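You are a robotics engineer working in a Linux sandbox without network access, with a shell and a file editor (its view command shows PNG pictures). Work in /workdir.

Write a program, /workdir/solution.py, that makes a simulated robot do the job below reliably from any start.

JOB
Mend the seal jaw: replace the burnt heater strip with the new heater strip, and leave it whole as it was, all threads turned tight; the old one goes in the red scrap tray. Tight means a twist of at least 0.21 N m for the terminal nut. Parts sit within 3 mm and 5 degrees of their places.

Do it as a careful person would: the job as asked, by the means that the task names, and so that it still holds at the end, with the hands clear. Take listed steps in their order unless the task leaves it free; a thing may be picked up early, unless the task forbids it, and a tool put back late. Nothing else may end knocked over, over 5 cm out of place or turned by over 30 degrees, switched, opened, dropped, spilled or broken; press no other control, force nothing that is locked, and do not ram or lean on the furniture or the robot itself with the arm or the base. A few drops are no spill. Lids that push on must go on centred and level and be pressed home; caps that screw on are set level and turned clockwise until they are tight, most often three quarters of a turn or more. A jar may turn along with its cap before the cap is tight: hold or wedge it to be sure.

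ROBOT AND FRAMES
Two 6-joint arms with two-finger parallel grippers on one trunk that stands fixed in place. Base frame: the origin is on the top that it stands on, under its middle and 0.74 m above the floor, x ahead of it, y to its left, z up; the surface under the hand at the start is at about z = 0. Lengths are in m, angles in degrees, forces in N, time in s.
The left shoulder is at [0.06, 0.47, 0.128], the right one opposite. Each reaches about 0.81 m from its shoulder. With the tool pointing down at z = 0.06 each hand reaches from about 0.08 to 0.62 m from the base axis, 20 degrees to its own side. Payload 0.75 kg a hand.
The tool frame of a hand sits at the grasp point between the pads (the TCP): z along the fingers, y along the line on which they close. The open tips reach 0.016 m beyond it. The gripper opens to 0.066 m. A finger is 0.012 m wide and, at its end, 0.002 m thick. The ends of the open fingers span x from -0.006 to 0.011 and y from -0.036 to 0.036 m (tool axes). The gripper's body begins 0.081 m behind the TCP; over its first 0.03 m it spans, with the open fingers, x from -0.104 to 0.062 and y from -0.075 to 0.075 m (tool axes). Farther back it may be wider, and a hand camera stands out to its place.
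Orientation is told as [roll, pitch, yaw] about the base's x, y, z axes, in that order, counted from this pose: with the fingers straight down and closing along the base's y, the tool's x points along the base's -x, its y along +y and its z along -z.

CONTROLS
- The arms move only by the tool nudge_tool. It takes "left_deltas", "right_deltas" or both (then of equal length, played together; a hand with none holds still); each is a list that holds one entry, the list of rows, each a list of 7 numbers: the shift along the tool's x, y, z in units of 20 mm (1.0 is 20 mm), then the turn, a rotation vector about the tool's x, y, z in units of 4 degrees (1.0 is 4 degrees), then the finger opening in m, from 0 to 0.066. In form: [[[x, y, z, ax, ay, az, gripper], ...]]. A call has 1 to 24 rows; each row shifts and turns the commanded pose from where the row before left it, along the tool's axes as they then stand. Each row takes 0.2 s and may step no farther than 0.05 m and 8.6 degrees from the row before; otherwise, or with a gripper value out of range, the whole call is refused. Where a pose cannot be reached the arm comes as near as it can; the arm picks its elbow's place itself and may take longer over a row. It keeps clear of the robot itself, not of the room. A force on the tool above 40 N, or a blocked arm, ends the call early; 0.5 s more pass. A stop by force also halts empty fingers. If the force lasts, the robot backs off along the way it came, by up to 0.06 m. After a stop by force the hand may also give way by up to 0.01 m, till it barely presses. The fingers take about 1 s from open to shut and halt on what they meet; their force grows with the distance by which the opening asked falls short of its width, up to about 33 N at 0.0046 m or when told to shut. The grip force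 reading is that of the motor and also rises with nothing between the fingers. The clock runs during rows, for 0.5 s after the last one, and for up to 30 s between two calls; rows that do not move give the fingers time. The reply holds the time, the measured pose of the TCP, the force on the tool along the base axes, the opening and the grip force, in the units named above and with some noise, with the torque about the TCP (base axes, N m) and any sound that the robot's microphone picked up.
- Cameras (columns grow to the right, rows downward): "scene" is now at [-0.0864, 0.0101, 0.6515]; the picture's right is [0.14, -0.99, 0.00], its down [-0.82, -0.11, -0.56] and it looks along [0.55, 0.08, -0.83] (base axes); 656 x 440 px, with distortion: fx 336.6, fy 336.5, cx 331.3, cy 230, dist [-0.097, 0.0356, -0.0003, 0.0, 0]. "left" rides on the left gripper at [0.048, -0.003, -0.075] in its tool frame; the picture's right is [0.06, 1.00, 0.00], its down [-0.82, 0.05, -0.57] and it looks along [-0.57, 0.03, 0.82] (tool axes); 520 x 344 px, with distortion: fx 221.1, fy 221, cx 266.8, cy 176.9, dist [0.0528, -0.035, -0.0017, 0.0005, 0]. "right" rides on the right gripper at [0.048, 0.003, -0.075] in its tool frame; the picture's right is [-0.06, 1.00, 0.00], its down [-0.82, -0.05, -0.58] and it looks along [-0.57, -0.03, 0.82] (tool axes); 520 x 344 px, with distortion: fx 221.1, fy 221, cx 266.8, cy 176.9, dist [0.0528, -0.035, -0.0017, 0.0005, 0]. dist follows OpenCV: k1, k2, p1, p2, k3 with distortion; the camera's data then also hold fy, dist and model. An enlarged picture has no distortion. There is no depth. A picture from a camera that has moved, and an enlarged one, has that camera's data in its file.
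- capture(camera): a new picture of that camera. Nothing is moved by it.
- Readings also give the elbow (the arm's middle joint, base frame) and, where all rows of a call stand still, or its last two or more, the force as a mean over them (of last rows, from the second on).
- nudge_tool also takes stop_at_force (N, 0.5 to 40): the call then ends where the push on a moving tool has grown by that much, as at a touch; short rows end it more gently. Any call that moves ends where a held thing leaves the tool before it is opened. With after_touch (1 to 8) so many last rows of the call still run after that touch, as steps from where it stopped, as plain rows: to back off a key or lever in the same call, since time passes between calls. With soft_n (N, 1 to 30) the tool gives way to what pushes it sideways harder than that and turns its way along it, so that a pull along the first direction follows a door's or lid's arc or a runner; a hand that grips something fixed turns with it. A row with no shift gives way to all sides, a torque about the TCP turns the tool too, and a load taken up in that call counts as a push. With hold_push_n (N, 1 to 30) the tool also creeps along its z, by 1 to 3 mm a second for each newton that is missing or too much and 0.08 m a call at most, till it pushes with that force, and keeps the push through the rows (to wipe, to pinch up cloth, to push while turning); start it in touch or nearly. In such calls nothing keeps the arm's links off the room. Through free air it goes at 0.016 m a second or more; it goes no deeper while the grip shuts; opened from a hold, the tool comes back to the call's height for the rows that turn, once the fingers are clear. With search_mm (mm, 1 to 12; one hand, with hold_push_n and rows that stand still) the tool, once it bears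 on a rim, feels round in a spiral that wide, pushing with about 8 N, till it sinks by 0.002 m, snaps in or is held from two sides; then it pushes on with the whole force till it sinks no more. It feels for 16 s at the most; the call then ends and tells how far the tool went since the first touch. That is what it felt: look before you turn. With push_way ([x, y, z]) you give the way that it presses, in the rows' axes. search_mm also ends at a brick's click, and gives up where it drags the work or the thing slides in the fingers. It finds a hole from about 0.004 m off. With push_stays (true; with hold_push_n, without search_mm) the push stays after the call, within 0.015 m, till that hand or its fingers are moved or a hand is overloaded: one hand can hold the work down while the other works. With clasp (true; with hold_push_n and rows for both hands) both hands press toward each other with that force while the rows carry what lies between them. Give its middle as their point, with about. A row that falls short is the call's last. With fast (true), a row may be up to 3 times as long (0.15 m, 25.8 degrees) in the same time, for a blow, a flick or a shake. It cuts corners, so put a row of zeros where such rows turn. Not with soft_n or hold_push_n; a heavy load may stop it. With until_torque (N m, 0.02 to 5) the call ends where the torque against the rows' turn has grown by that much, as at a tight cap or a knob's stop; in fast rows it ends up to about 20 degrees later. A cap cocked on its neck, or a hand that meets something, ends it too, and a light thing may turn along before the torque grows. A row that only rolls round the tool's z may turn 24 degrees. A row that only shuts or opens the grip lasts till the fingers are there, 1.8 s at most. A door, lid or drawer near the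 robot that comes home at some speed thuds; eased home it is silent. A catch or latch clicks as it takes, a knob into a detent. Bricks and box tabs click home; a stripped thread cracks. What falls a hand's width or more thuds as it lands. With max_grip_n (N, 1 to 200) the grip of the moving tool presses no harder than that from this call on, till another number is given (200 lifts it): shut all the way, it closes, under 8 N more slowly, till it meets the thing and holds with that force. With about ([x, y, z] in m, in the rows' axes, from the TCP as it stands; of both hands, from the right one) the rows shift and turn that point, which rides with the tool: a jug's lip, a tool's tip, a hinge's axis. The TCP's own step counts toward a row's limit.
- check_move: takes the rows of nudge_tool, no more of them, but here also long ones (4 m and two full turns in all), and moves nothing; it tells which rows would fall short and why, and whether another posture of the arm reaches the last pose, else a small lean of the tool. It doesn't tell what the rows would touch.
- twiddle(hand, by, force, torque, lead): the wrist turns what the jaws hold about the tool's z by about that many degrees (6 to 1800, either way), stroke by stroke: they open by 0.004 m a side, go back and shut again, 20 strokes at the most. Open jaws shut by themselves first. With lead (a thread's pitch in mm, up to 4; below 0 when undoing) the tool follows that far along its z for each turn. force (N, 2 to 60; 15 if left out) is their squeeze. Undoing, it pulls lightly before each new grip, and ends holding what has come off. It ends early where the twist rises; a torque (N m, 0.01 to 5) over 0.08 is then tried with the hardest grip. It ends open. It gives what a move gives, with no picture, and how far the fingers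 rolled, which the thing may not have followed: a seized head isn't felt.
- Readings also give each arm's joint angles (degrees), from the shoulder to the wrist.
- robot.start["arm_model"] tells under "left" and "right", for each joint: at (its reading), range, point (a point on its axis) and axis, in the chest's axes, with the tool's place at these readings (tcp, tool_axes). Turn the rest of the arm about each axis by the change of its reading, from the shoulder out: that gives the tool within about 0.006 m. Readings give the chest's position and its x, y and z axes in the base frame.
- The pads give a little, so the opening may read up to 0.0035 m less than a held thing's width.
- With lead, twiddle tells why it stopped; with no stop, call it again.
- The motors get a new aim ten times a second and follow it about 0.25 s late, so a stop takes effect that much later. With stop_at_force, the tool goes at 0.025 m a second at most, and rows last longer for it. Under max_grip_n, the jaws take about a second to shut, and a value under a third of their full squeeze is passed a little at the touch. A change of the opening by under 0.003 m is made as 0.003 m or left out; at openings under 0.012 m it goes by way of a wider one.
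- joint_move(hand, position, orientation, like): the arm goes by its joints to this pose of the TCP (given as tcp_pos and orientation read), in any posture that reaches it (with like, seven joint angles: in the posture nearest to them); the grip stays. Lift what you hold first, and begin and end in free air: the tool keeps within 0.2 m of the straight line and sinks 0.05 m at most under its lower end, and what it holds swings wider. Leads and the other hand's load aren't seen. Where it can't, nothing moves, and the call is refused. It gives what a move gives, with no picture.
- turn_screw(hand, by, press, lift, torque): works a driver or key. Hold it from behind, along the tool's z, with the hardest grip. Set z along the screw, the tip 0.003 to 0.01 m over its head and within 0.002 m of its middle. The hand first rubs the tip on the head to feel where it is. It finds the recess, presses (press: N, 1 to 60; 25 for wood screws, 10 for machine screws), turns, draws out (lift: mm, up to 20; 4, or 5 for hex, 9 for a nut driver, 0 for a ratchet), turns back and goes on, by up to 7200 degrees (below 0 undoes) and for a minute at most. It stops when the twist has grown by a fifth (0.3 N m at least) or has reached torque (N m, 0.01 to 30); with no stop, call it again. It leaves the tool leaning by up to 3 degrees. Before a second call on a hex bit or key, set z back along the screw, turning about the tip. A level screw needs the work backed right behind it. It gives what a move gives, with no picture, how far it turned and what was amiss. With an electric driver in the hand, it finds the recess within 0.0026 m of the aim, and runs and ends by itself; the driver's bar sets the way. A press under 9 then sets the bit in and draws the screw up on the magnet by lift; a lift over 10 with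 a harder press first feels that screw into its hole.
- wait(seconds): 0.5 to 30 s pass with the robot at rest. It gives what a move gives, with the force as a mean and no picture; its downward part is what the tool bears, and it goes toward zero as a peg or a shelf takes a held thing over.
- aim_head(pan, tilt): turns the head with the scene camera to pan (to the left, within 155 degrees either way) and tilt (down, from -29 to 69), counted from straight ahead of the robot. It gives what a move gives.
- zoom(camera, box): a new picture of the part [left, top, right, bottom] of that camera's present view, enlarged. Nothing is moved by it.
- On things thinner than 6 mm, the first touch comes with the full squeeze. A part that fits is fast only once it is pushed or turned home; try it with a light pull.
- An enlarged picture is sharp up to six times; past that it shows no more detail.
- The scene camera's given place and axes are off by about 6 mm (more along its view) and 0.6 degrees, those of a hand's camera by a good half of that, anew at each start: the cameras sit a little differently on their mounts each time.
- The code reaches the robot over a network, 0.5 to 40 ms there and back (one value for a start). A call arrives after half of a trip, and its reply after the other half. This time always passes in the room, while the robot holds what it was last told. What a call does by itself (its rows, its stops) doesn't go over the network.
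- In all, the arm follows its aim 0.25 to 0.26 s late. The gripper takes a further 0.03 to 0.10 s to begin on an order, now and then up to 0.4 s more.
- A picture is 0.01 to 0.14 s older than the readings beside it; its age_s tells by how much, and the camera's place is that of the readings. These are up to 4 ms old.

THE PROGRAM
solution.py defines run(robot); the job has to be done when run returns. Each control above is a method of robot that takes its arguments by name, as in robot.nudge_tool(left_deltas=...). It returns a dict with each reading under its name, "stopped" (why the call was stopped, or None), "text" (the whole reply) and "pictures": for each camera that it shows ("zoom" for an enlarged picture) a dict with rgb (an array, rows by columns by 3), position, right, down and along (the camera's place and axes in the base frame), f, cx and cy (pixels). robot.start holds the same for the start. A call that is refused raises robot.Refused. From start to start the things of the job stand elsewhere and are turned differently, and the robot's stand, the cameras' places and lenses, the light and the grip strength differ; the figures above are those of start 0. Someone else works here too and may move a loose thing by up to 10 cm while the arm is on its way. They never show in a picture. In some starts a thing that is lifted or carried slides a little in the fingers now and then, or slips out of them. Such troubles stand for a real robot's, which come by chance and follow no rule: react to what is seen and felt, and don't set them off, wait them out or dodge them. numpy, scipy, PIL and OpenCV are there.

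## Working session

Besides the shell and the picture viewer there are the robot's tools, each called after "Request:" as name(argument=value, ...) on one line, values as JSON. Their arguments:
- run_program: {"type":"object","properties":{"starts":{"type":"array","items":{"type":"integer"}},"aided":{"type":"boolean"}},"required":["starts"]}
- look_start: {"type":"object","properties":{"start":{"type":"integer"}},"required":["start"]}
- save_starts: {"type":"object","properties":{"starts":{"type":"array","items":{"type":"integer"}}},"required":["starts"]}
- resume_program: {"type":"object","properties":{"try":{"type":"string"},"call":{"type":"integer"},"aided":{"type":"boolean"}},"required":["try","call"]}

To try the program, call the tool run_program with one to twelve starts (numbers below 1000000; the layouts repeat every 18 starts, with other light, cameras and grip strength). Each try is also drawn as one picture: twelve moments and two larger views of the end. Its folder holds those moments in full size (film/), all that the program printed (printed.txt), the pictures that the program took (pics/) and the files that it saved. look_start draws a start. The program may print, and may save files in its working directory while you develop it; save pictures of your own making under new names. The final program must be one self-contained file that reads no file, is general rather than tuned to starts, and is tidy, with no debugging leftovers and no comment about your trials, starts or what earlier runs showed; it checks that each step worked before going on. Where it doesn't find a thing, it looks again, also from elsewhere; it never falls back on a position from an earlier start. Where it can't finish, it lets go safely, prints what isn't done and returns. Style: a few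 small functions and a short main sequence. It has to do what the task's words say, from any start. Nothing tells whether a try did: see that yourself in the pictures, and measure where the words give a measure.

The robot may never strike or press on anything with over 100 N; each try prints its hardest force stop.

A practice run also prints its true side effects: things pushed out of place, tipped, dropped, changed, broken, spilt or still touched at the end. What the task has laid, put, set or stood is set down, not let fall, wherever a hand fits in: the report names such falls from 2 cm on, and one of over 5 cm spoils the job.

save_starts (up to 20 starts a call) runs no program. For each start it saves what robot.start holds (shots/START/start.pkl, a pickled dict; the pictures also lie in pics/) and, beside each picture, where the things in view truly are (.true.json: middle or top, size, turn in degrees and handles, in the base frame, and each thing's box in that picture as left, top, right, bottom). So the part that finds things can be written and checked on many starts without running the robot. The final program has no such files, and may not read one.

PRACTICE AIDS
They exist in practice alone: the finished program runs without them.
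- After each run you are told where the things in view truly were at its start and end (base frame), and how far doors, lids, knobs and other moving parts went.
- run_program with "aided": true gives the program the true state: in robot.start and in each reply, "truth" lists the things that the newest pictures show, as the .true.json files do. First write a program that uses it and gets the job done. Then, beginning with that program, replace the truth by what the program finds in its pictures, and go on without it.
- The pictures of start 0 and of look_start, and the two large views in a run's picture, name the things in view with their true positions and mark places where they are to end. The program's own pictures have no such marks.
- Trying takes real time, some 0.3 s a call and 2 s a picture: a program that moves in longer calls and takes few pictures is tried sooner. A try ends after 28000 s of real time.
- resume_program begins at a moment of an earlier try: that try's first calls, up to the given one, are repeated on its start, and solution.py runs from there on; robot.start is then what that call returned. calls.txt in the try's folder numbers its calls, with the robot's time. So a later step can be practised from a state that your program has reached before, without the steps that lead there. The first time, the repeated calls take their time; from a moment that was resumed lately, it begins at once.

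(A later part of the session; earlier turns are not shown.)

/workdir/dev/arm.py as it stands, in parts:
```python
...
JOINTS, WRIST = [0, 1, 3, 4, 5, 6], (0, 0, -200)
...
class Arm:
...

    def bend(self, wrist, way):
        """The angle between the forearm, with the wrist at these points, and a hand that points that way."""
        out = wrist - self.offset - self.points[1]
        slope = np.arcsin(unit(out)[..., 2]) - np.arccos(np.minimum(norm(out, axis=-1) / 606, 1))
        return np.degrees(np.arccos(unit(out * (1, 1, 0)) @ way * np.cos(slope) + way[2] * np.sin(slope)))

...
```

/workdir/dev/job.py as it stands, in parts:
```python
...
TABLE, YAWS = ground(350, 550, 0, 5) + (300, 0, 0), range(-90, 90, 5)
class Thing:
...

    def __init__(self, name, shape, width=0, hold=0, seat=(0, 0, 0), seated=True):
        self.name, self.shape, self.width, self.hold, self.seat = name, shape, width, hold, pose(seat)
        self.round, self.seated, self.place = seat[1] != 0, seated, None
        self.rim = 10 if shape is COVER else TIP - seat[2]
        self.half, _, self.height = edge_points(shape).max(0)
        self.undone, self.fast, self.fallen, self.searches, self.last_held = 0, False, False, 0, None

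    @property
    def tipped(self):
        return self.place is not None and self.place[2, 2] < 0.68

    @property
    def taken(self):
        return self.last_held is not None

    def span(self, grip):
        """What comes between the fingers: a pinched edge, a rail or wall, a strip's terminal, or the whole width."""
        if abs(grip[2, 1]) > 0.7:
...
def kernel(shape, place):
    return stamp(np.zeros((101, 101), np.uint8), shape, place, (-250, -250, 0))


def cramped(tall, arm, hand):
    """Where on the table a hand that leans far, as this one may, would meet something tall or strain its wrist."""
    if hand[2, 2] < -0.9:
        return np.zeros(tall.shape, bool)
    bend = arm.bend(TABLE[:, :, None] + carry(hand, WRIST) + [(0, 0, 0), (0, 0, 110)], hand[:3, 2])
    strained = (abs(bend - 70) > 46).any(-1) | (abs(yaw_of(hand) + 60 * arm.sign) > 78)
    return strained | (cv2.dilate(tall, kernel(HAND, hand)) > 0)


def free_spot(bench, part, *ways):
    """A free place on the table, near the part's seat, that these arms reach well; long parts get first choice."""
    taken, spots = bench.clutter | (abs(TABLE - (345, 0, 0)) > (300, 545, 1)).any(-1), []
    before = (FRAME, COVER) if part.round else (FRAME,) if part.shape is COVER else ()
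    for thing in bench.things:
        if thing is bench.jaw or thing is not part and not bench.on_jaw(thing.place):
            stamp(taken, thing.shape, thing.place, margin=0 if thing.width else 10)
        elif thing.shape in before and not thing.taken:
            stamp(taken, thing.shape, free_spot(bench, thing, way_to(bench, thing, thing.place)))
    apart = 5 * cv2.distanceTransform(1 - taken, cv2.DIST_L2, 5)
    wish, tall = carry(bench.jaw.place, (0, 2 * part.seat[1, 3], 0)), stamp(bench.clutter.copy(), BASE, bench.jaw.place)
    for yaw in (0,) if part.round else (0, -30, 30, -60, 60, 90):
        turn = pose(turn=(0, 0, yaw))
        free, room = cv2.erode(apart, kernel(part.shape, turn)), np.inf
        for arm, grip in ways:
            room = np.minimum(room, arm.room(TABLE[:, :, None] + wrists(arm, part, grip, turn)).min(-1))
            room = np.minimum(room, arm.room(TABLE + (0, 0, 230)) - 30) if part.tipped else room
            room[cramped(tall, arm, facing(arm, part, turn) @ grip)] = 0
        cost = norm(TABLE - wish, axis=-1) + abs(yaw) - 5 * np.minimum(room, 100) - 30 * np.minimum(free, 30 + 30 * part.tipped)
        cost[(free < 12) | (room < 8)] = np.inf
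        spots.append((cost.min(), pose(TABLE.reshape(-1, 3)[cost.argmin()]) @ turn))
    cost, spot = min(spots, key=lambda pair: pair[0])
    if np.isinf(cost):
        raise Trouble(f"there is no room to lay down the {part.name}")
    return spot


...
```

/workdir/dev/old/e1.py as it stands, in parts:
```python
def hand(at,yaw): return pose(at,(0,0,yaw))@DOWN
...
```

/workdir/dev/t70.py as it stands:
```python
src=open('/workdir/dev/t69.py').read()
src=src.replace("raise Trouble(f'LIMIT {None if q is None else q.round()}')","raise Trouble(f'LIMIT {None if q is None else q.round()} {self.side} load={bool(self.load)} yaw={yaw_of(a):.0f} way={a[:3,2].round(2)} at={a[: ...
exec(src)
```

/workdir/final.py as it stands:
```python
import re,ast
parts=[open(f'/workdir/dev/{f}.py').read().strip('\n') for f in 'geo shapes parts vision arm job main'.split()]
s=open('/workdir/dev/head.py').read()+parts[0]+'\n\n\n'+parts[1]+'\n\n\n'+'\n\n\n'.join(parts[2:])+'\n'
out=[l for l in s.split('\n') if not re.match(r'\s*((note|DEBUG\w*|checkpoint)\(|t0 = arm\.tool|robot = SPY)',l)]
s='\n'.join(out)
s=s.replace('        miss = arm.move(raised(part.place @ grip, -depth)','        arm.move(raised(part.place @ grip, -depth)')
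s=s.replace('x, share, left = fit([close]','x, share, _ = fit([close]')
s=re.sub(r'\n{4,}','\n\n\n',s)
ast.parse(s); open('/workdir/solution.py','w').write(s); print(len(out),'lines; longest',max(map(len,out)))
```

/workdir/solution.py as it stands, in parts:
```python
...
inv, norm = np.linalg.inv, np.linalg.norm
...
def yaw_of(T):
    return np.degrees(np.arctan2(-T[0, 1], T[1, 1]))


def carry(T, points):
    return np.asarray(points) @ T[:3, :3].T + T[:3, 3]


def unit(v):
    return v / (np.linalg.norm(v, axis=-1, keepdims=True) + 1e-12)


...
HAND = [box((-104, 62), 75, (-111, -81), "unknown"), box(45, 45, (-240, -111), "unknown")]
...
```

```bash
cd /workdir; python3 - <<'E'
p='dev/job.py'; s=open(p).read()
old=s[s.index("    bend = arm.bend("):s.index("\n\ndef free_spot")]
new="""    strained = arm.strained(TABLE[:, :, None] + carry(hand, WRIST) + [(0, 0, 0), (0, 0, 110)], hand)
    return strained.any(-1) | (cv2.dilate(tall, kernel(HAND, hand)) > 0)
"""
open(p,'w').write(s.replace(old,new))
p='dev/arm.py'; s=open(p).read()
old=s[s.index("    def bend("):s.index("\n    @property\n    def tool")]
new='''    def strained(self, wrist, hand):
        """Whether a hand turned like this, with the wrist at these points, takes a wrist joint near its limit."""
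        out = wrist - self.offset - self.points[1]
        slope = np.arcsin(unit(out)[..., 2:]) - np.arccos(np.minimum(norm(out, axis=-1, keepdims=True) / 606, 1))
        forearm = unit(out * (1, 1, 0)) * np.cos(slope) + np.sin(slope) * (0, 0, 1)
        bend, roll = np.degrees(np.arccos([forearm @ hand[:3, 2], unit(np.cross(forearm, hand[:3, 2])) @ hand[:3, 1]]))
        return (abs(bend - 70) > 46) | (roll > 155) | (abs(yaw_of(hand) + 60 * self.sign) > 85)
'''
open(p,'w').write(s.replace(old,new))
E
python3 dev/t70.py; python3 final.py; python3 - <<'E'
import ast,builtins
src=open('/workdir/solution.py').read(); t=ast.parse(src)
top=set(dir(builtins))
for n in t.body:
    if isinstance(n,(ast.FunctionDef,ast.ClassDef)): top.add(n.name)
    elif isinstance(n,(ast.Import,ast.ImportFrom)): top|={(a.asname or a.name).split('.')[0] for a in n.names}
    else: top|={m.id for m in ast.walk(n) if isinstance(m,ast.Name) and isinstance(m.ctx,ast.Store)}
loads={m.id for m in ast.walk(t) if isinstance(m,ast.Name) and isinstance(m.ctx,ast.Load)}
attrs={m.attr for m in ast.walk(t) if isinstance(m,ast.Attribute) and isinstance(m.ctx,ast.Load)}
print('unused top',[x for x in top-set(dir(builtins)) if x not in loads])
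for f in ast.walk(t):
    if isinstance(f,ast.FunctionDef):
        st={m.id for m in ast.walk(f) if isinstance(m,ast.Name) and isinstance(m.ctx,ast.Store)}|{a.arg for m in ast.walk(f) if isinstance(m,ast.arguments) for a in m.args+m.kwonlyargs+[x for x in (m.vararg,m.kwarg) if x]}|{m.name for m in ast.walk(f) if isinstance(m,(ast.ExceptHandler,ast.FunctionDef)) and m.name and m is not f}
        ld={m.id for m in ast.walk(f) if isinstance(m,ast.Name) and isinstance(m.ctx,ast.Load)}
        if st-ld-{'_','self'}: print(f.name,'unused',st-ld-{'_'})
        if ld-st-top: print(f.name,'undefined',ld-st-top)
        if f.name not in loads|attrs and not f.name.startswith('__'): print('never called',f.name)
E
```

```text
new strip False 180 [404. 131.  10.] the new strip lay out of the fingers' reach 6
new strip False 180 [394. 112.  10.] the new strip lay out of the fingers' reach 6
Counter({'ok': 70, 'the right bush lay on its side': 23, "the new strip lay out of the fingers' re": 2}) 63.060455322265625
1592 lines; longest 130
unused top ['run']
never called run
```

```bash
cd /workdir; mkdir -p dev/old/v39; cp dev/{geo,shapes,parts,vision,arm,job,main,head}.py dev/old/v39/; cp solution.py dev/old/v39/solution.py; head -22 solution.py; echo ...; tail -32 solution.py; grep -n "#" solution.py | grep -v "# -----"; grep -n -i "start\b\|trial\|run " solution.py | head -30
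```

```text
"""Replaces the heater strip of the seal jaw.

Things are found by fitting their shapes to the head's and the hands' pictures. The jaw is taken apart onto
free spots of the table, the burnt strip goes into the scrap tray, and the stack is rebuilt on the new strip.
Lengths are in mm and angles in degrees, except where the robot is spoken to.
"""
from contextlib import suppress
from itertools import product

import cv2
import numpy as np
from scipy.spatial import ConvexHull
from scipy.spatial.transform import Rotation

inv, norm = np.linalg.inv, np.linalg.norm

# ---------------------------------------------------------------- poses (4 x 4, in mm)


def pose(at=(0, 0, 0), turn=(0, 0, 0)):
    """The pose with this origin and this rotation vector (degrees)."""
    T = np.eye(4)
...

def persist(bench, step, *part):
    """Does a step; after a mishap it clears the hands, looks round and tries again."""
    for attempt in range(8):
        try:
            if attempt:
                clear_hands(bench)
                survey(bench)
            step(bench, *part)
            return True
        except (Trouble, bench.robot.Refused) as trouble:
            print(f"Mishap: {trouble}.")
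    return False


def steps(bench):
    """What is to be done, in order: words, step and the part it concerns."""
    return [("check the hands' cameras", prepare), ("find the things", survey),
            ("bring the new strip within reach", lay_ready, bench.new),
            *[(f"take off the {bench.stack[k].name}", take_off, bench.stack[k]) for k in (5, 3, 4, 2, 1, 0)],
            ("put the burnt strip in the scrap tray", scrap, bench.burnt),
            *[(f"put on the {part.name}", put_on, part) for part in [bench.new] + bench.stack],
            ("check that the burnt strip is still in the tray", look_over)]


def run(robot):
    bench = Bench(robot)
    to_do = steps(bench)
    while to_do and persist(bench, *to_do[0][1:]):
        to_do.pop(0)
    persist(bench, clear_hands)
    print("Not done: " + "; ".join(step[0] for step in to_do) if to_do else "The seal jaw is mended.")
397:        model, chest = robot.start["arm_model"][side], np.array(robot.start["chest position"])
405:        self.note(robot.start)
408:        self.lens = View(robot.start["pictures"][side])
506:    def line(self, start, goal, step, ease):
508:        shift = goal[:3, 3] - start[:3, 3]
509:        yaw = np.diff([(yaw_of(T) + 60 * self.sign + 180) % 360 for T in (start, goal)])[0]
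510:        lean = gap(pose(turn=(0, 0, yaw)) @ start, goal)[3:]
514:        return [shifted(shifted(start, np.r_[shift, 0, 0, yaw] * k), np.r_[0, 0, 0, lean] * k) for k in parts]
520:        for start, goal in zip((self.tool,) + goals, goals):
522:            for via in self.line(start, goal, step, goal is goals[-1]):
1084:    start = arm.tool
1086:    nut.turn(gap(start, arm.tool)[5])
1186:    start, ease, pull = flat(arm.tool @ held @ hole) @ inv(hole), 0, 2
1189:        goal = start @ pose((0, ease, min(ends(arm).max(), CARRY) + 6 - start[2, 3]), (-pivot, 0, 0))
1227:    start = arm.tool
1228:    return all(arm.move(raised(start, -depth), free=False)[2] > -4 for depth in range(5, by + 1, 5))
```

Request:
run_program(starts=[1012,1013,1014,1015,1016,1017,1018,1019,1020,1021,1022,1023])

```text
start 1012: the program ran to its end; ended at 911 s after 664 calls; force stops 2, the hardest at 46 N; side effects: none; picture: runs/074_start1012/film.png
truly, at the start (base frame, m): new heater strip middle [0.311, -0.311, 0.005], turned -165.0 degrees; seal cover middle [0.25, -0.05, 0.047], turned -90.0 degrees; clamp frame middle [0.25, -0.05, 0.05], turned -90.0 degrees; ceramic bush middle [0.25, -0.15, 0.06], turned -90.0 degrees; terminal nut middle [0.25, 0.05, 0.073], turned -90.0 degrees; terminal nut middle [0.25, -0.15, 0.073], turned -90.0 degrees; red scrap tray top [0.36, 0.23, 0.004], turned -90.0 degrees; leaflet middle [0.58, -0.176, 0.133], turned -93.0 degrees; red scrap tray middle [0.36, 0.23, 0.015], turned -90.0 degrees
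truly, at the end (base frame, m): 
right nut: 0.40 N m
Mishap: the left nut is not in the fingers.
Mishap: the left nut is not where it was.
Mishap: the left nut is not where it was.
Mishap: the left nut is not where it was.
Mishap: the left nut is not where it was.
Mishap: the left nut is not where it was.
Mishap: the left arm was stopped on its way.
Mishap: the left arm was stopped on its way.
Not done: put on the left nut; check that the burnt strip is still in the tray

start 1013: the program ran to its end; ended at 945 s after 632 calls; force stops 0; side effects: none; picture: runs/074_start1013/film.png
truly, at the start (base frame, m): new heater strip middle [0.207, -0.283, 0.005], turned -167.0 degrees; seal cover middle [0.25, 0.05, 0.047], turned -90.0 degrees; clamp frame middle [0.25, 0.05, 0.05], turned -90.0 degrees; ceramic bush middle [0.25, -0.05, 0.06], turned -90.0 degrees; terminal nut middle [0.25, 0.15, 0.073], turned -90.0 degrees; terminal nut middle [0.25, -0.05, 0.073], turned -90.0 degrees; red scrap tray top [0.36, 0.33, 0.004], turned -90.0 degrees; red scrap tray middle [0.36, 0.33, 0.015], turned -90.0 degrees; leaflet middle [0.583, -0.009, 0.133], turned -91.0 degrees
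truly, at the end (base frame, m): new heater strip middle [0.25, 0.05, 0.041], turned -90.0 degrees; seal cover middle [0.25, 0.05, 0.047], turned -90.0 degrees; clamp frame middle [0.249, 0.051, 0.05], turned -90.0 degrees; ceramic bush middle [0.25, 0.15, 0.06], turned -91.0 degrees; ceramic bush middle [0.25, -0.05, 0.06], turned -90.0 degrees; terminal nut middle [0.25, 0.15, 0.073], turned 26.0 degrees; terminal nut middle [0.25, -0.05, 0.073], turned 14.0 degrees; burnt heater strip middle [0.363, 0.332, 0.009], turned -90.0 degrees; red scrap tray top [0.36, 0.33, 0.004], turned -90.0 degrees; red scrap tray middle [0.36, 0.33, 0.015], turned -90.0 degrees
Mishap: the left nut is not in the fingers.
right nut: 0.44 N m
left nut: 0.36 N m
The seal jaw is mended.

start 1014: the program ran to its end; ended at 964 s after 648 calls; force stops 0; side effects: none; picture: runs/074_start1014/film.png
truly, at the start (base frame, m): new heater strip middle [0.177, -0.147, 0.005], turned -69.0 degrees; seal cover middle [0.3, 0.05, 0.047], turned -90.0 degrees; clamp frame middle [0.3, 0.05, 0.05], turned -90.0 degrees; ceramic bush middle [0.3, 0.15, 0.06], turned -90.0 degrees; terminal nut middle [0.3, 0.15, 0.073], turned -90.0 degrees; terminal nut middle [0.3, -0.05, 0.073], turned -90.0 degrees; red scrap tray top [0.41, 0.33, 0.004], turned -90.0 degrees; red scrap tray middle [0.41, 0.33, 0.015], turned -90.0 degrees; leaflet middle [0.641, -0.061, 0.133], turned -97.0 degrees
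truly, at the end (base frame, m): new heater strip middle [0.3, 0.05, 0.041], turned -90.0 degrees; seal cover middle [0.3, 0.05, 0.047], turned -90.0 degrees; clamp frame middle [0.299, 0.051, 0.05], turned -90.0 degrees; ceramic bush middle [0.3, 0.151, 0.06], turned -90.0 degrees; ceramic bush middle [0.3, -0.05, 0.06], turned -91.0 degrees; terminal nut middle [0.3, 0.15, 0.073], turned 33.0 degrees; terminal nut middle [0.3, -0.05, 0.073], turned 10.0 degrees; burnt heater strip middle [0.404, 0.331, 0.009], turned -90.0 degrees; red scrap tray top [0.403, 0.33, 0.004], turned -89.0 degrees; red scrap tray middle [0.403, 0.33, 0.015], turned -89.0 degrees
Mishap: the cover is not in the fingers.
right nut: 0.39 N m
left nut: 0.39 N m
The seal jaw is mended.

start 1015: the program ran to its end; ended at 894 s after 615 calls; force stops 0; side effects: none; picture: runs/074_start1015/film.png
truly, at the start (base frame, m): new heater strip middle [0.282, -0.257, 0.005], turned -158.0 degrees; seal cover middle [0.3, 0.0, 0.047], turned -90.0 degrees; clamp frame middle [0.3, 0.0, 0.05], turned -90.0 degrees; ceramic bush middle [0.3, 0.1, 0.06], turned -90.0 degrees; ceramic bush middle [0.3, -0.1, 0.06], turned -90.0 degrees; terminal nut middle [0.3, 0.1, 0.073], turned -90.0 degrees; terminal nut middle [0.3, -0.1, 0.073], turned -90.0 degrees; red scrap tray top [0.41, 0.28, 0.004], turned -90.0 degrees; red scrap tray middle [0.41, 0.28, 0.015], turned -90.0 degrees; leaflet middle [0.656, 0.071, 0.133], turned -87.0 degrees
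truly, at the end (base frame, m): seal cover middle [0.3, 0.0, 0.047], turned -90.0 degrees; clamp frame middle [0.299, 0.0, 0.05], turned -90.0 degrees; ceramic bush middle [0.3, 0.1, 0.06], turned -90.0 degrees; ceramic bush middle [0.3, -0.1, 0.06], turned -90.0 degrees; terminal nut middle [0.3, 0.1, 0.073], turned -19.0 degrees; terminal nut middle [0.3, -0.1, 0.073], turned 15.0 degrees; burnt heater strip middle [0.409, 0.281, 0.009], turned -90.0 degrees; red scrap tray top [0.41, 0.28, 0.004], turned -90.0 degrees; red scrap tray middle [0.41, 0.28, 0.015], turned -90.0 degrees
right nut: 0.37 N m
left nut: 0.37 N m
The seal jaw is mended.

start 1016: the program ran to its end; ended at 923 s after 622 calls; force stops 0; side effects: none; picture: runs/074_start1016/film.png
truly, at the start (base frame, m): new heater strip middle [0.209, -0.264, 0.005], turned -41.0 degrees; seal cover middle [0.25, -0.05, 0.047], turned -90.0 degrees; clamp frame middle [0.25, -0.05, 0.05], turned -90.0 degrees; ceramic bush middle [0.25, -0.15, 0.06], turned -90.0 degrees; terminal nut middle [0.25, 0.05, 0.073], turned -90.0 degrees; terminal nut middle [0.25, -0.15, 0.073], turned -90.0 degrees; red scrap tray top [0.36, 0.23, 0.004], turned -90.0 degrees; red scrap tray middle [0.36, 0.23, 0.015], turned -90.0 degrees; leaflet middle [0.587, 0.055, 0.133], turned -86.0 degrees
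truly, at the end (base frame, m): seal cover middle [0.25, -0.05, 0.047], turned -90.0 degrees; clamp frame middle [0.25, -0.051, 0.05], turned -90.0 degrees; ceramic bush middle [0.25, 0.05, 0.06], turned -90.0 degrees; ceramic bush middle [0.25, -0.151, 0.06], turned -91.0 degrees; terminal nut middle [0.25, 0.05, 0.073], turned 49.0 degrees; terminal nut middle [0.25, -0.15, 0.073], turned 13.0 degrees; burnt heater strip middle [0.359, 0.237, 0.009], turned -89.0 degrees; red scrap tray top [0.36, 0.23, 0.004], turned -90.0 degrees; red scrap tray middle [0.36, 0.23, 0.015], turned -90.0 degrees
right nut: 0.37 N m
left nut: 0.32 N m
The seal jaw is mended.

start 1017: the program ran to its end; ended at 933 s after 623 calls; force stops 0; side effects: none; picture: runs/074_start1017/film.png
truly, at the start (base frame, m): new heater strip middle [0.193, -0.158, 0.005], turned 115.0 degrees; seal cover middle [0.3, -0.1, 0.047], turned -90.0 degrees; clamp frame middle [0.3, -0.1, 0.05], turned -90.0 degrees; ceramic bush middle [0.3, 0.0, 0.06], turned -90.0 degrees; terminal nut middle [0.3, 0.0, 0.073], turned -90.0 degrees; terminal nut middle [0.3, -0.2, 0.073], turned -90.0 degrees; red scrap tray top [0.41, 0.18, 0.004], turned -90.0 degrees; red scrap tray middle [0.41, 0.18, 0.015], turned -90.0 degrees; leaflet middle [0.577, -0.207, 0.133], turned -92.0 degrees
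truly, at the end (base frame, m): seal cover middle [0.3, -0.099, 0.047], turned -90.0 degrees; clamp frame middle [0.3, -0.1, 0.05], turned -90.0 degrees; ceramic bush middle [0.3, 0.001, 0.06], turned -90.0 degrees; ceramic bush middle [0.3, -0.2, 0.06], turned -91.0 degrees; terminal nut middle [0.3, 0.0, 0.073], turned 20.0 degrees; terminal nut middle [0.3, -0.2, 0.073], turned 13.0 degrees; burnt heater strip middle [0.41, 0.186, 0.009], turned -90.0 degrees; red scrap tray top [0.41, 0.18, 0.004], turned -90.0 degrees; red scrap tray middle [0.41, 0.18, 0.015], turned -90.0 degrees; leaflet middle [0.577, -0.207, 0.133], turned -92.0 degrees
Mishap: the new strip is not where it was.
right nut: 0.39 N m
left nut: 0.38 N m
The seal jaw is mended.

start 1018: the program ran to its end; ended at 867 s after 598 calls; force stops 0; side effects: none; picture: runs/074_start1018/film.png
truly, at the start (base frame, m): new heater strip middle [0.294, -0.32, 0.005], turned 13.0 degrees; seal cover middle [0.25, -0.05, 0.047], turned -90.0 degrees; clamp frame middle [0.25, -0.05, 0.05], turned -90.0 degrees; ceramic bush middle [0.25, 0.05, 0.06], turned -90.0 degrees; ceramic bush middle [0.25, -0.15, 0.06], turned -90.0 degrees; terminal nut middle [0.25, 0.05, 0.073], turned -90.0 degrees; terminal nut middle [0.25, -0.15, 0.073], turned -90.0 degrees; red scrap tray top [0.36, 0.23, 0.004], turned -90.0 degrees; leaflet middle [0.556, -0.014, 0.133], turned -89.0 degrees; red scrap tray middle [0.36, 0.23, 0.015], turned -90.0 degrees
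truly, at the end (base frame, m): seal cover middle [0.25, -0.05, 0.047], turned -90.0 degrees; clamp frame middle [0.25, -0.05, 0.05], turned -90.0 degrees; ceramic bush middle [0.25, 0.05, 0.06], turned -90.0 degrees; ceramic bush middle [0.25, -0.151, 0.06], turned -90.0 degrees; terminal nut middle [0.25, 0.05, 0.073], turned 32.0 degrees; terminal nut middle [0.25, -0.15, 0.073], turned 18.0 degrees; burnt heater strip middle [0.359, 0.231, 0.009], turned -90.0 degrees; red scrap tray top [0.36, 0.23, 0.004], turned -90.0 degrees; red scrap tray middle [0.36, 0.23, 0.015], turned -90.0 degrees
right nut: 0.37 N m
left nut: 0.44 N m
The seal jaw is mended.

start 1019: the program ran to its end; ended at 895 s after 617 calls; force stops 0; side effects: none; picture: runs/074_start1019/film.png
truly, at the start (base frame, m): new heater strip middle [0.424, -0.29, 0.005], turned -125.0 degrees; seal cover middle [0.25, 0.05, 0.047], turned -90.0 degrees; clamp frame middle [0.25, 0.05, 0.05], turned -90.0 degrees; terminal nut middle [0.25, 0.15, 0.073], turned -90.0 degrees; terminal nut middle [0.25, -0.05, 0.073], turned -90.0 degrees; red scrap tray top [0.36, 0.33, 0.004], turned -90.0 degrees; leaflet middle [0.574, 0.102, 0.133], turned -91.0 degrees; red scrap tray middle [0.36, 0.33, 0.015], turned -90.0 degrees
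truly, at the end (base frame, m): new heater strip middle [0.25, 0.05, 0.041], turned -90.0 degrees; seal cover middle [0.25, 0.049, 0.047], turned -90.0 degrees; clamp frame middle [0.25, 0.049, 0.05], turned -90.0 degrees; ceramic bush middle [0.25, 0.15, 0.06], turned -91.0 degrees; ceramic bush middle [0.25, -0.05, 0.06], turned -91.0 degrees; terminal nut middle [0.25, 0.15, 0.073], turned 34.0 degrees; terminal nut middle [0.25, -0.05, 0.073], turned 21.0 degrees; burnt heater strip middle [0.358, 0.335, 0.009], turned -90.0 degrees; red scrap tray top [0.358, 0.33, 0.004], turned -90.0 degrees; red scrap tray middle [0.358, 0.33, 0.015], turned -90.0 degrees; leaflet middle [0.574, 0.102, 0.133], turned -91.0 degrees
right nut: 0.41 N m
left nut: 0.38 N m
The seal jaw is mended.

start 1020: the program ran to its end; ended at 900 s after 635 calls; force stops 0; side effects: none; picture: runs/074_start1020/film.png
truly, at the start (base frame, m): new heater strip middle [0.347, -0.301, 0.005], turned -135.0 degrees; seal cover middle [0.2, 0.05, 0.047], turned -90.0 degrees; clamp frame middle [0.2, 0.05, 0.05], turned -90.0 degrees; terminal nut middle [0.2, 0.15, 0.073], turned -90.0 degrees; terminal nut middle [0.2, -0.05, 0.073], turned -90.0 degrees; red scrap tray top [0.31, 0.33, 0.004], turned -90.0 degrees; red scrap tray middle [0.31, 0.33, 0.015], turned -90.0 degrees; leaflet middle [0.556, 0.068, 0.133], turned -91.0 degrees
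truly, at the end (base frame, m): new heater strip middle [0.2, 0.05, 0.041], turned -90.0 degrees; seal cover middle [0.2, 0.049, 0.047], turned -90.0 degrees; clamp frame middle [0.2, 0.05, 0.05], turned -90.0 degrees; ceramic bush middle [0.199, 0.15, 0.06], turned -90.0 degrees; terminal nut middle [0.2, 0.15, 0.073], turned 38.0 degrees; terminal nut middle [0.2, -0.05, 0.073], turned 19.0 degrees; burnt heater strip middle [0.31, 0.336, 0.009], turned -90.0 degrees; red scrap tray top [0.31, 0.33, 0.004], turned -90.0 degrees; red scrap tray middle [0.31, 0.33, 0.015], turned -90.0 degrees; leaflet middle [0.556, 0.068, 0.133], turned -91.0 degrees
right nut: 0.39 N m
left nut: 0.36 N m
The seal jaw is mended.

start 1021: the program ran to its end; ended at 883 s after 598 calls; force stops 0; side effects: none; picture: runs/074_start1021/film.png
truly, at the start (base frame, m): new heater strip middle [0.204, -0.191, 0.005], turned -114.0 degrees; seal cover middle [0.3, -0.1, 0.047], turned -90.0 degrees; clamp frame middle [0.3, -0.1, 0.05], turned -90.0 degrees; ceramic bush middle [0.3, 0.0, 0.06], turned -90.0 degrees; ceramic bush middle [0.3, -0.2, 0.06], turned -90.0 degrees; terminal nut middle [0.3, 0.0, 0.073], turned -90.0 degrees; terminal nut middle [0.3, -0.2, 0.073], turned -90.0 degrees; red scrap tray top [0.41, 0.18, 0.004], turned -90.0 degrees; red scrap tray middle [0.41, 0.18, 0.015], turned -90.0 degrees; leaflet middle [0.572, -0.205, 0.133], turned -83.0 degrees
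truly, at the end (base frame, m): seal cover middle [0.3, -0.099, 0.047], turned -90.0 degrees; clamp frame middle [0.3, -0.099, 0.05], turned -90.0 degrees; ceramic bush middle [0.3, 0.0, 0.06], turned -90.0 degrees; ceramic bush middle [0.3, -0.201, 0.06], turned -90.0 degrees; terminal nut middle [0.3, 0.0, 0.073], turned 39.0 degrees; terminal nut middle [0.3, -0.2, 0.073], turned 16.0 degrees; burnt heater strip middle [0.41, 0.185, 0.009], turned -90.0 degrees; red scrap tray top [0.41, 0.18, 0.004], turned -90.0 degrees; red scrap tray middle [0.41, 0.18, 0.015], turned -90.0 degrees; leaflet middle [0.572, -0.205, 0.133], turned -83.0 degrees
right nut: 0.40 N m
left nut: 0.42 N m
The seal jaw is mended.

start 1022: the program ran to its end; ended at 1027 s after 754 calls; force stops 0; side effects: none; picture: runs/074_start1022/film.png
truly, at the start (base frame, m): new heater strip middle [0.183, -0.285, 0.005], turned -3.0 degrees; seal cover middle [0.2, 0.0, 0.047], turned -90.0 degrees; clamp frame middle [0.2, 0.0, 0.05], turned -90.0 degrees; terminal nut middle [0.2, 0.1, 0.073], turned -90.0 degrees; terminal nut middle [0.2, -0.1, 0.073], turned -90.0 degrees; red scrap tray top [0.31, 0.28, 0.004], turned -90.0 degrees; red scrap tray middle [0.31, 0.28, 0.015], turned -90.0 degrees; leaflet middle [0.541, 0.066, 0.133], turned -85.0 degrees
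truly, at the end (base frame, m): seal cover middle [0.2, -0.001, 0.047], turned -90.0 degrees; clamp frame middle [0.199, -0.001, 0.05], turned -90.0 degrees; ceramic bush middle [0.2, 0.101, 0.06], turned -91.0 degrees; ceramic bush middle [0.2, -0.101, 0.06], turned -90.0 degrees; terminal nut middle [0.2, 0.1, 0.073], turned 30.0 degrees; terminal nut middle [0.2, -0.1, 0.073], turned 19.0 degrees; burnt heater strip middle [0.309, 0.286, 0.009], turned -90.0 degrees; red scrap tray top [0.31, 0.28, 0.004], turned -90.0 degrees; red scrap tray middle [0.31, 0.28, 0.015], turned -90.0 degrees; leaflet middle [0.541, 0.066, 0.133], turned -85.0 degrees
Mishap: the frame is not in the fingers.
Mishap: the cover is not in the fingers.
Mishap: the cover is not where it was.
right nut: 0.35 N m
left nut: 0.43 N m
The seal jaw is mended.

start 1023: the program ran to its end; ended at 865 s after 597 calls; force stops 0; side effects: none; picture: runs/074_start1023/film.png
truly, at the start (base frame, m): new heater strip middle [0.315, -0.289, 0.005], turned 125.0 degrees; seal cover middle [0.3, -0.05, 0.047], turned -90.0 degrees; clamp frame middle [0.3, -0.05, 0.05], turned -90.0 degrees; ceramic bush middle [0.3, 0.05, 0.06], turned -90.0 degrees; ceramic bush middle [0.3, -0.15, 0.06], turned -90.0 degrees; terminal nut middle [0.3, 0.05, 0.073], turned -90.0 degrees; terminal nut middle [0.3, -0.15, 0.073], turned -90.0 degrees; red scrap tray top [0.41, 0.23, 0.004], turned -90.0 degrees; red scrap tray middle [0.41, 0.23, 0.015], turned -90.0 degrees; leaflet middle [0.618, 0.029, 0.133], turned -88.0 degrees
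truly, at the end (base frame, m): seal cover middle [0.3, -0.05, 0.047], turned -90.0 degrees; clamp frame middle [0.3, -0.05, 0.05], turned -90.0 degrees; ceramic bush middle [0.3, 0.05, 0.06], turned -90.0 degrees; ceramic bush middle [0.3, -0.151, 0.06], turned -91.0 degrees; terminal nut middle [0.3, 0.05, 0.073], turned 33.0 degrees; terminal nut middle [0.3, -0.15, 0.073], turned 19.0 degrees; burnt heater strip middle [0.411, 0.236, 0.009], turned -90.0 degrees; red scrap tray top [0.41, 0.23, 0.004], turned -90.0 degrees; red scrap tray middle [0.41, 0.23, 0.015], turned -90.0 degrees
right nut: 0.37 N m
left nut: 0.42 N m
The seal jaw is mended.
```

```bash
cd /workdir; cp solution.py dev/old/v39/solution_run074.py; ls runs/074_start1012 runs/074_start1012/film | head -40; ls runs/074_start1012/pics | wc -l; tail -110 runs/074_start1012/calls.txt | cut -c1-170
```

```text
runs/074_start1012:
calls.txt
film
film.png
pics
printed.txt
solution.py

runs/074_start1012/film:
00_0s.png
01_28s.png
02_74s.png
03_107s.png
04_174s.png
05_245s.png
06_382s.png
07_527s.png
08_655s.png
09_763s.png
10_855s.png
11_911s.png
572
555 779.5 s zoom
556 780.1 s zoom
557 784.8 s nudge_tool
558 784.8 s capture
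559 784.9 s zoom
560 789.8 s nudge_tool
561 789.8 s capture
562 789.8 s zoom
563 791.8 s nudge_tool
564 791.8 s capture
565 791.9 s zoom
566 795.6 s nudge_tool
567 796.6 s aim_head
568 796.6 s capture
569 796.7 s zoom
570 797.1 s zoom
571 797.8 s zoom
572 802.3 s nudge_tool
573 802.3 s capture
574 802.4 s zoom
575 807.7 s nudge_tool
576 807.7 s capture
577 807.8 s zoom
578 809.4 s nudge_tool
579 809.4 s capture
580 809.5 s zoom
581 811.1 s nudge_tool
582 812.5 s nudge_tool
583 813.8 s nudge_tool
584 815.2 s nudge_tool
585 816.5 s nudge_tool
586 817.5 s nudge_tool
587 820.3 s nudge_tool
588 822.4 s nudge_tool
589 822.5 s capture
590 822.5 s zoom
591 825.0 s nudge_tool
592 826.1 s nudge_tool
593 827.7 s nudge_tool
594 827.7 s capture
595 827.8 s zoom
596 832.3 s nudge_tool
597 832.3 s capture
598 832.4 s zoom
599 837.1 s nudge_tool
600 838.2 s aim_head
601 838.2 s capture
602 838.3 s zoom
603 838.6 s zoom
604 839.2 s zoom
605 843.8 s nudge_tool
606 843.8 s capture
607 843.9 s zoom
608 847.0 s nudge_tool
609 847.0 s capture
610 847.0 s zoom
611 848.9 s nudge_tool
612 849.0 s capture
613 849.0 s zoom
614 854.0 s nudge_tool
615 855.0 s aim_head
616 855.1 s capture
617 855.1 s zoom
618 855.6 s zoom
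619 856.3 s zoom
620 860.9 s nudge_tool
621 860.9 s capture
622 861.0 s zoom
623 863.8 s nudge_tool
624 863.9 s capture
625 863.9 s zoom
626 865.9 s nudge_tool
627 866.0 s capture
628 866.0 s zoom
629 870.9 s nudge_tool
630 872.0 s aim_head
631 872.0 s capture
632 872.1 s zoom
633 872.6 s zoom
634 873.2 s zoom
635 877.8 s nudge_tool
636 877.9 s capture
637 877.9 s zoom
638 881.0 s nudge_tool
639 881.0 s capture
640 881.0 s zoom
641 882.7 s nudge_tool
642 882.8 s capture
643 882.8 s zoom
644 884.7 s nudge_tool
645 886.0 s nudge_tool
646 886.7 s joint_move
647 891.3 s nudge_tool
648 892.3 s aim_head
649 892.4 s capture
650 892.5 s zoom
651 893.0 s zoom
652 893.4 s zoom
653 898.3 s nudge_tool
654 898.3 s capture
655 898.4 s zoom
656 900.0 s nudge_tool
657 900.1 s capture
658 900.1 s zoom
659 901.9 s nudge_tool
660 903.2 s nudge_tool
661 904.6 s nudge_tool
662 905.8 s nudge_tool
663 906.6 s joint_move
664 911.2 s nudge_tool
```

View /workdir/runs/074_start1012/film.png

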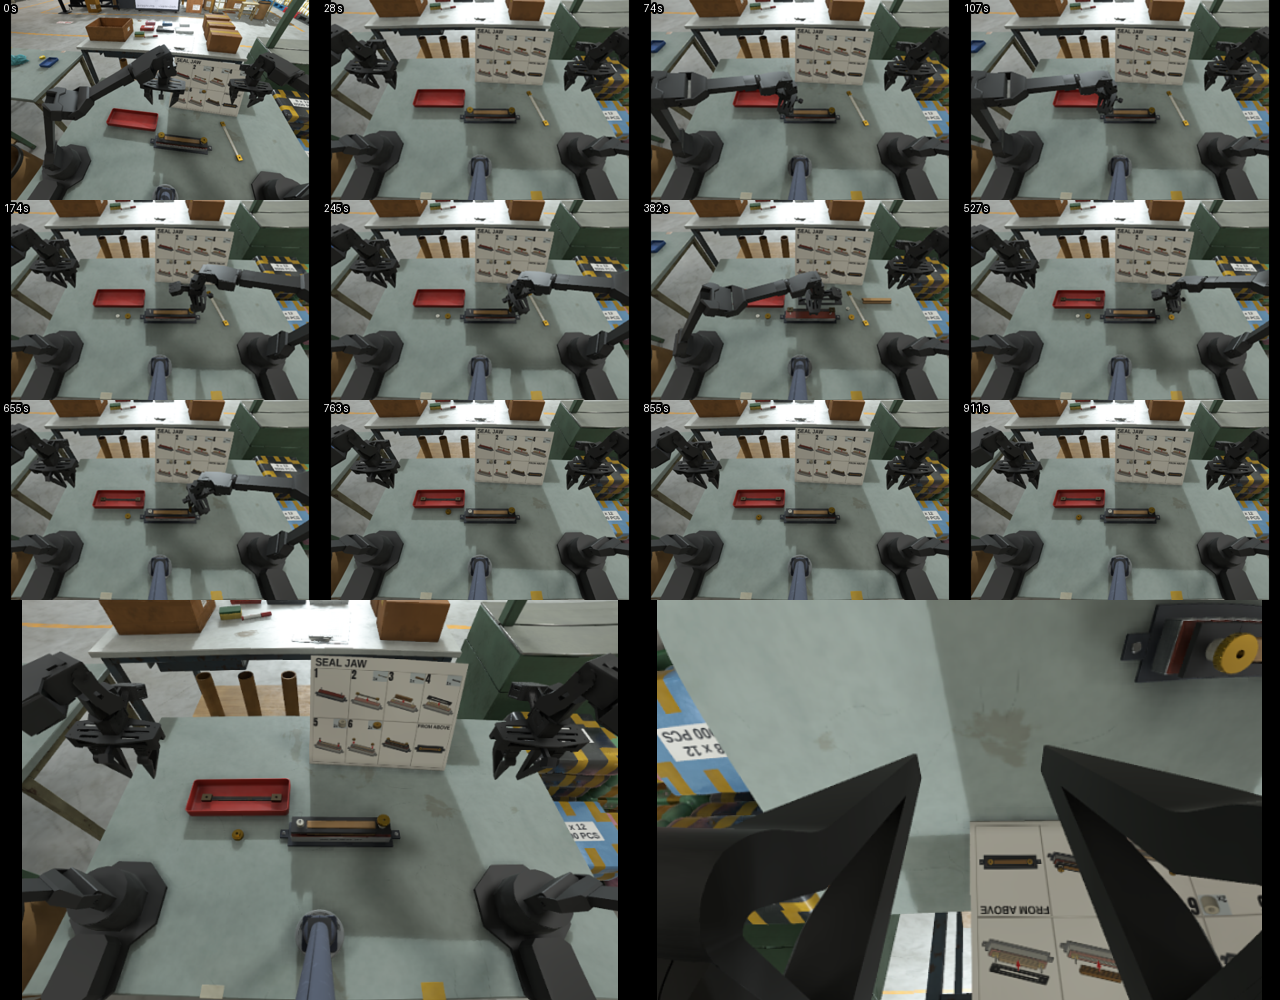

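```bash
cd /workdir; ls runs/074_start1012/pics | grep png | tail -62 | tr '\n' ' '; python3 - <<'E'
import glob,cv2,numpy as np
fs=[f for f in sorted(glob.glob('/workdir/runs/074_start1012/pics/*.png')) if 'zoom' in f][-30:]
ims=[]
for f in fs:
    im=cv2.resize(cv2.imread(f),(260,172)); cv2.putText(im,f.split('/')[-1][:12],(3,14),0,0.45,(0,255,255),1); ims.append(im)
cv2.imwrite('/workdir/pics/m1012.png',np.vstack([np.hstack(ims[k:k+6]) for k in range(0,30,6)]))
E
```

```text
607_zoom.png 608_zoom.png 610_left.png 611_zoom.png 613_left.png 614_zoom.png 616_left.png 617_zoom.png 620_scene.png 621_zoom.png 622_zoom.png 623_zoom.png 625_left.png 626_zoom.png 628_left.png 629_zoom.png 631_left.png 632_zoom.png 641_left.png 642_zoom.png 646_left.png 647_zoom.png 649_left.png 650_zoom.png 653_scene.png 654_zoom.png 655_zoom.png 656_zoom.png 658_left.png 659_zoom.png 661_left.png 662_zoom.png 664_left.png 665_zoom.png 668_scene.png 669_zoom.png 670_zoom.png 671_zoom.png 673_left.png 674_zoom.png 676_left.png 677_zoom.png 679_left.png 680_zoom.png 683_scene.png 684_zoom.png 685_zoom.png 686_zoom.png 688_left.png 689_zoom.png 691_left.png 692_zoom.png 694_left.png 695_zoom.png 701_scene.png 702_zoom.png 703_zoom.png 704_zoom.png 706_left.png 707_zoom.png 709_left.png 710_zoom.png 
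```

View /workdir/pics/m1012.png

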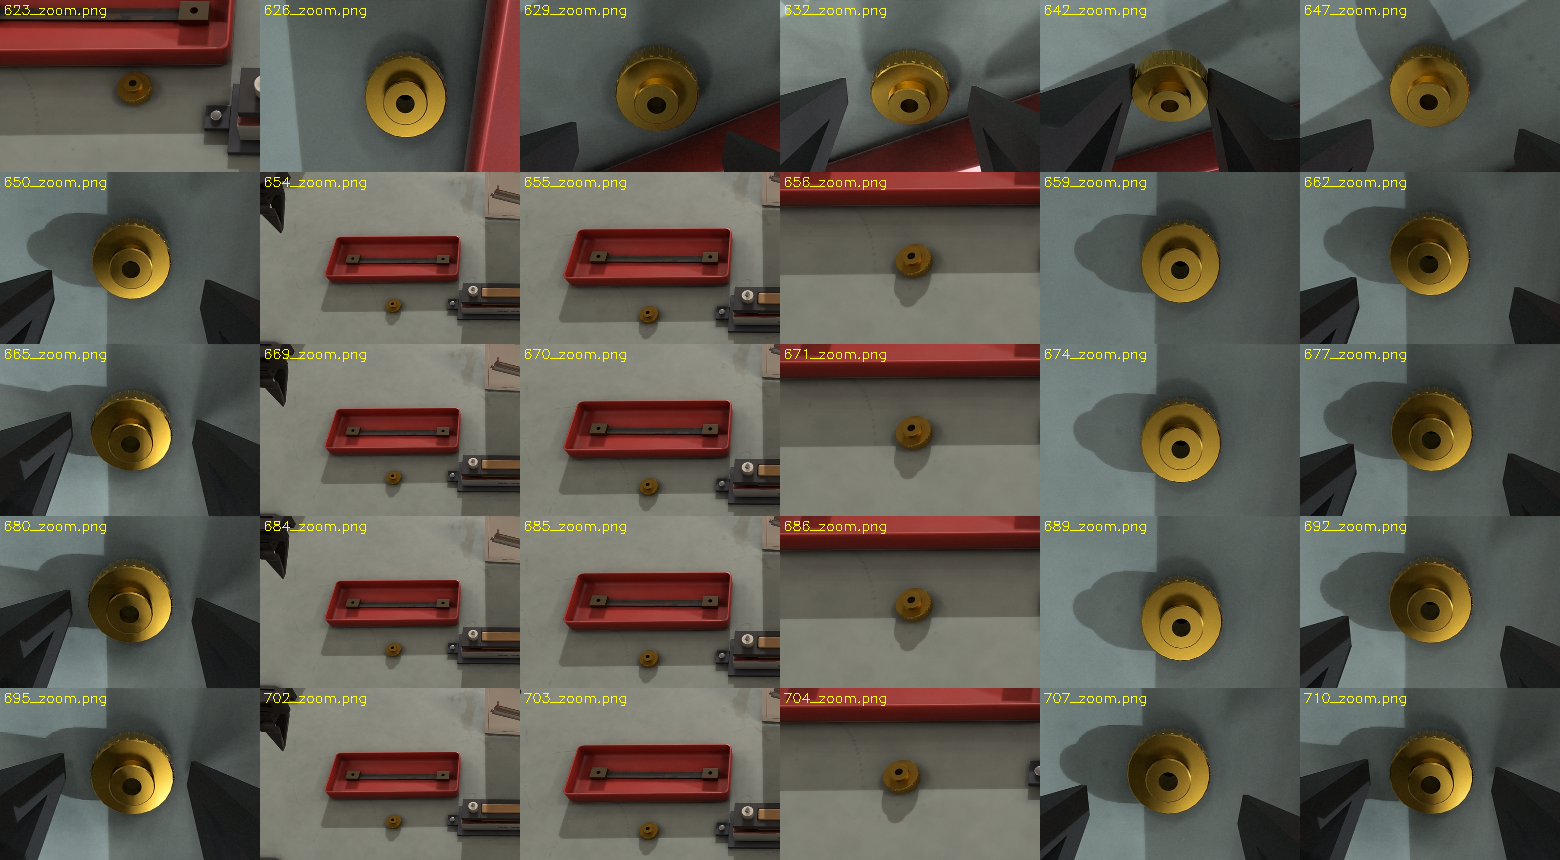

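```bash
cd /workdir; python3 - <<'E'
import cv2,numpy as np
ims=[]
for k in range(1012,1024):
    im=cv2.imread(f'/workdir/runs/074_start{k}/film.png')[600:1000,20:620][90:330,60:560].copy()
    cv2.putText(im,str(k),(3,18),0,0.6,(0,255,255),2); ims.append(im)
cv2.imwrite('/workdir/pics/ends074.png',np.vstack([np.hstack(ims[k:k+3]) for k in range(0,12,3)]))
E
cmp solution.py runs/074_start1023/solution.py && echo same; grep -n "open(\|pickle\|truth\|imwrite" solution.py
```

```text
same
```

View /workdir/pics/ends074.png

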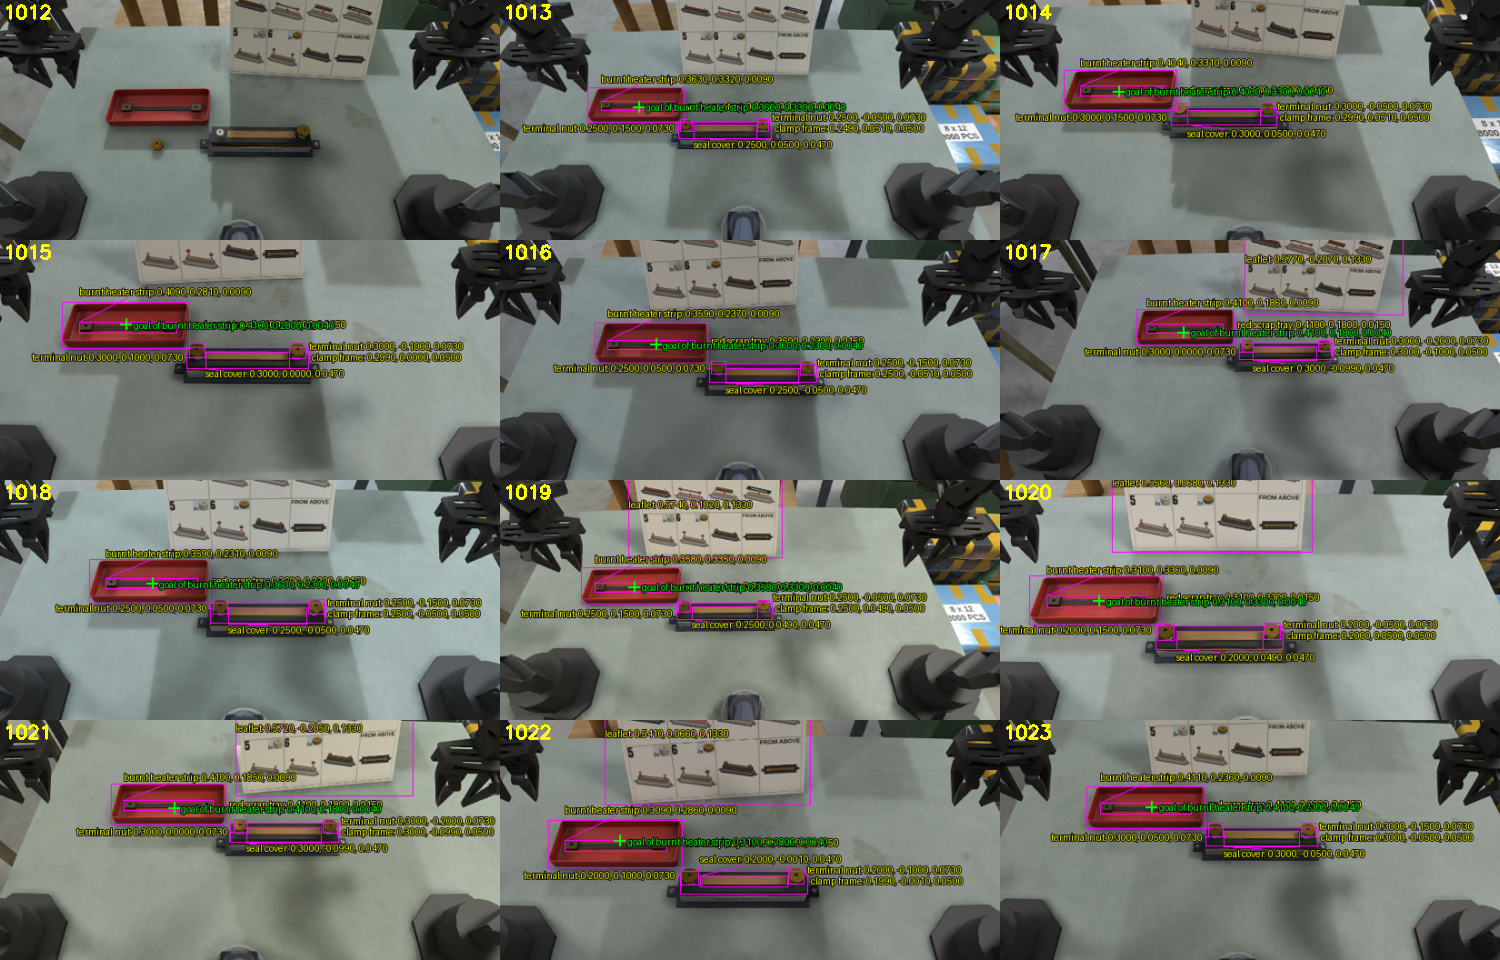

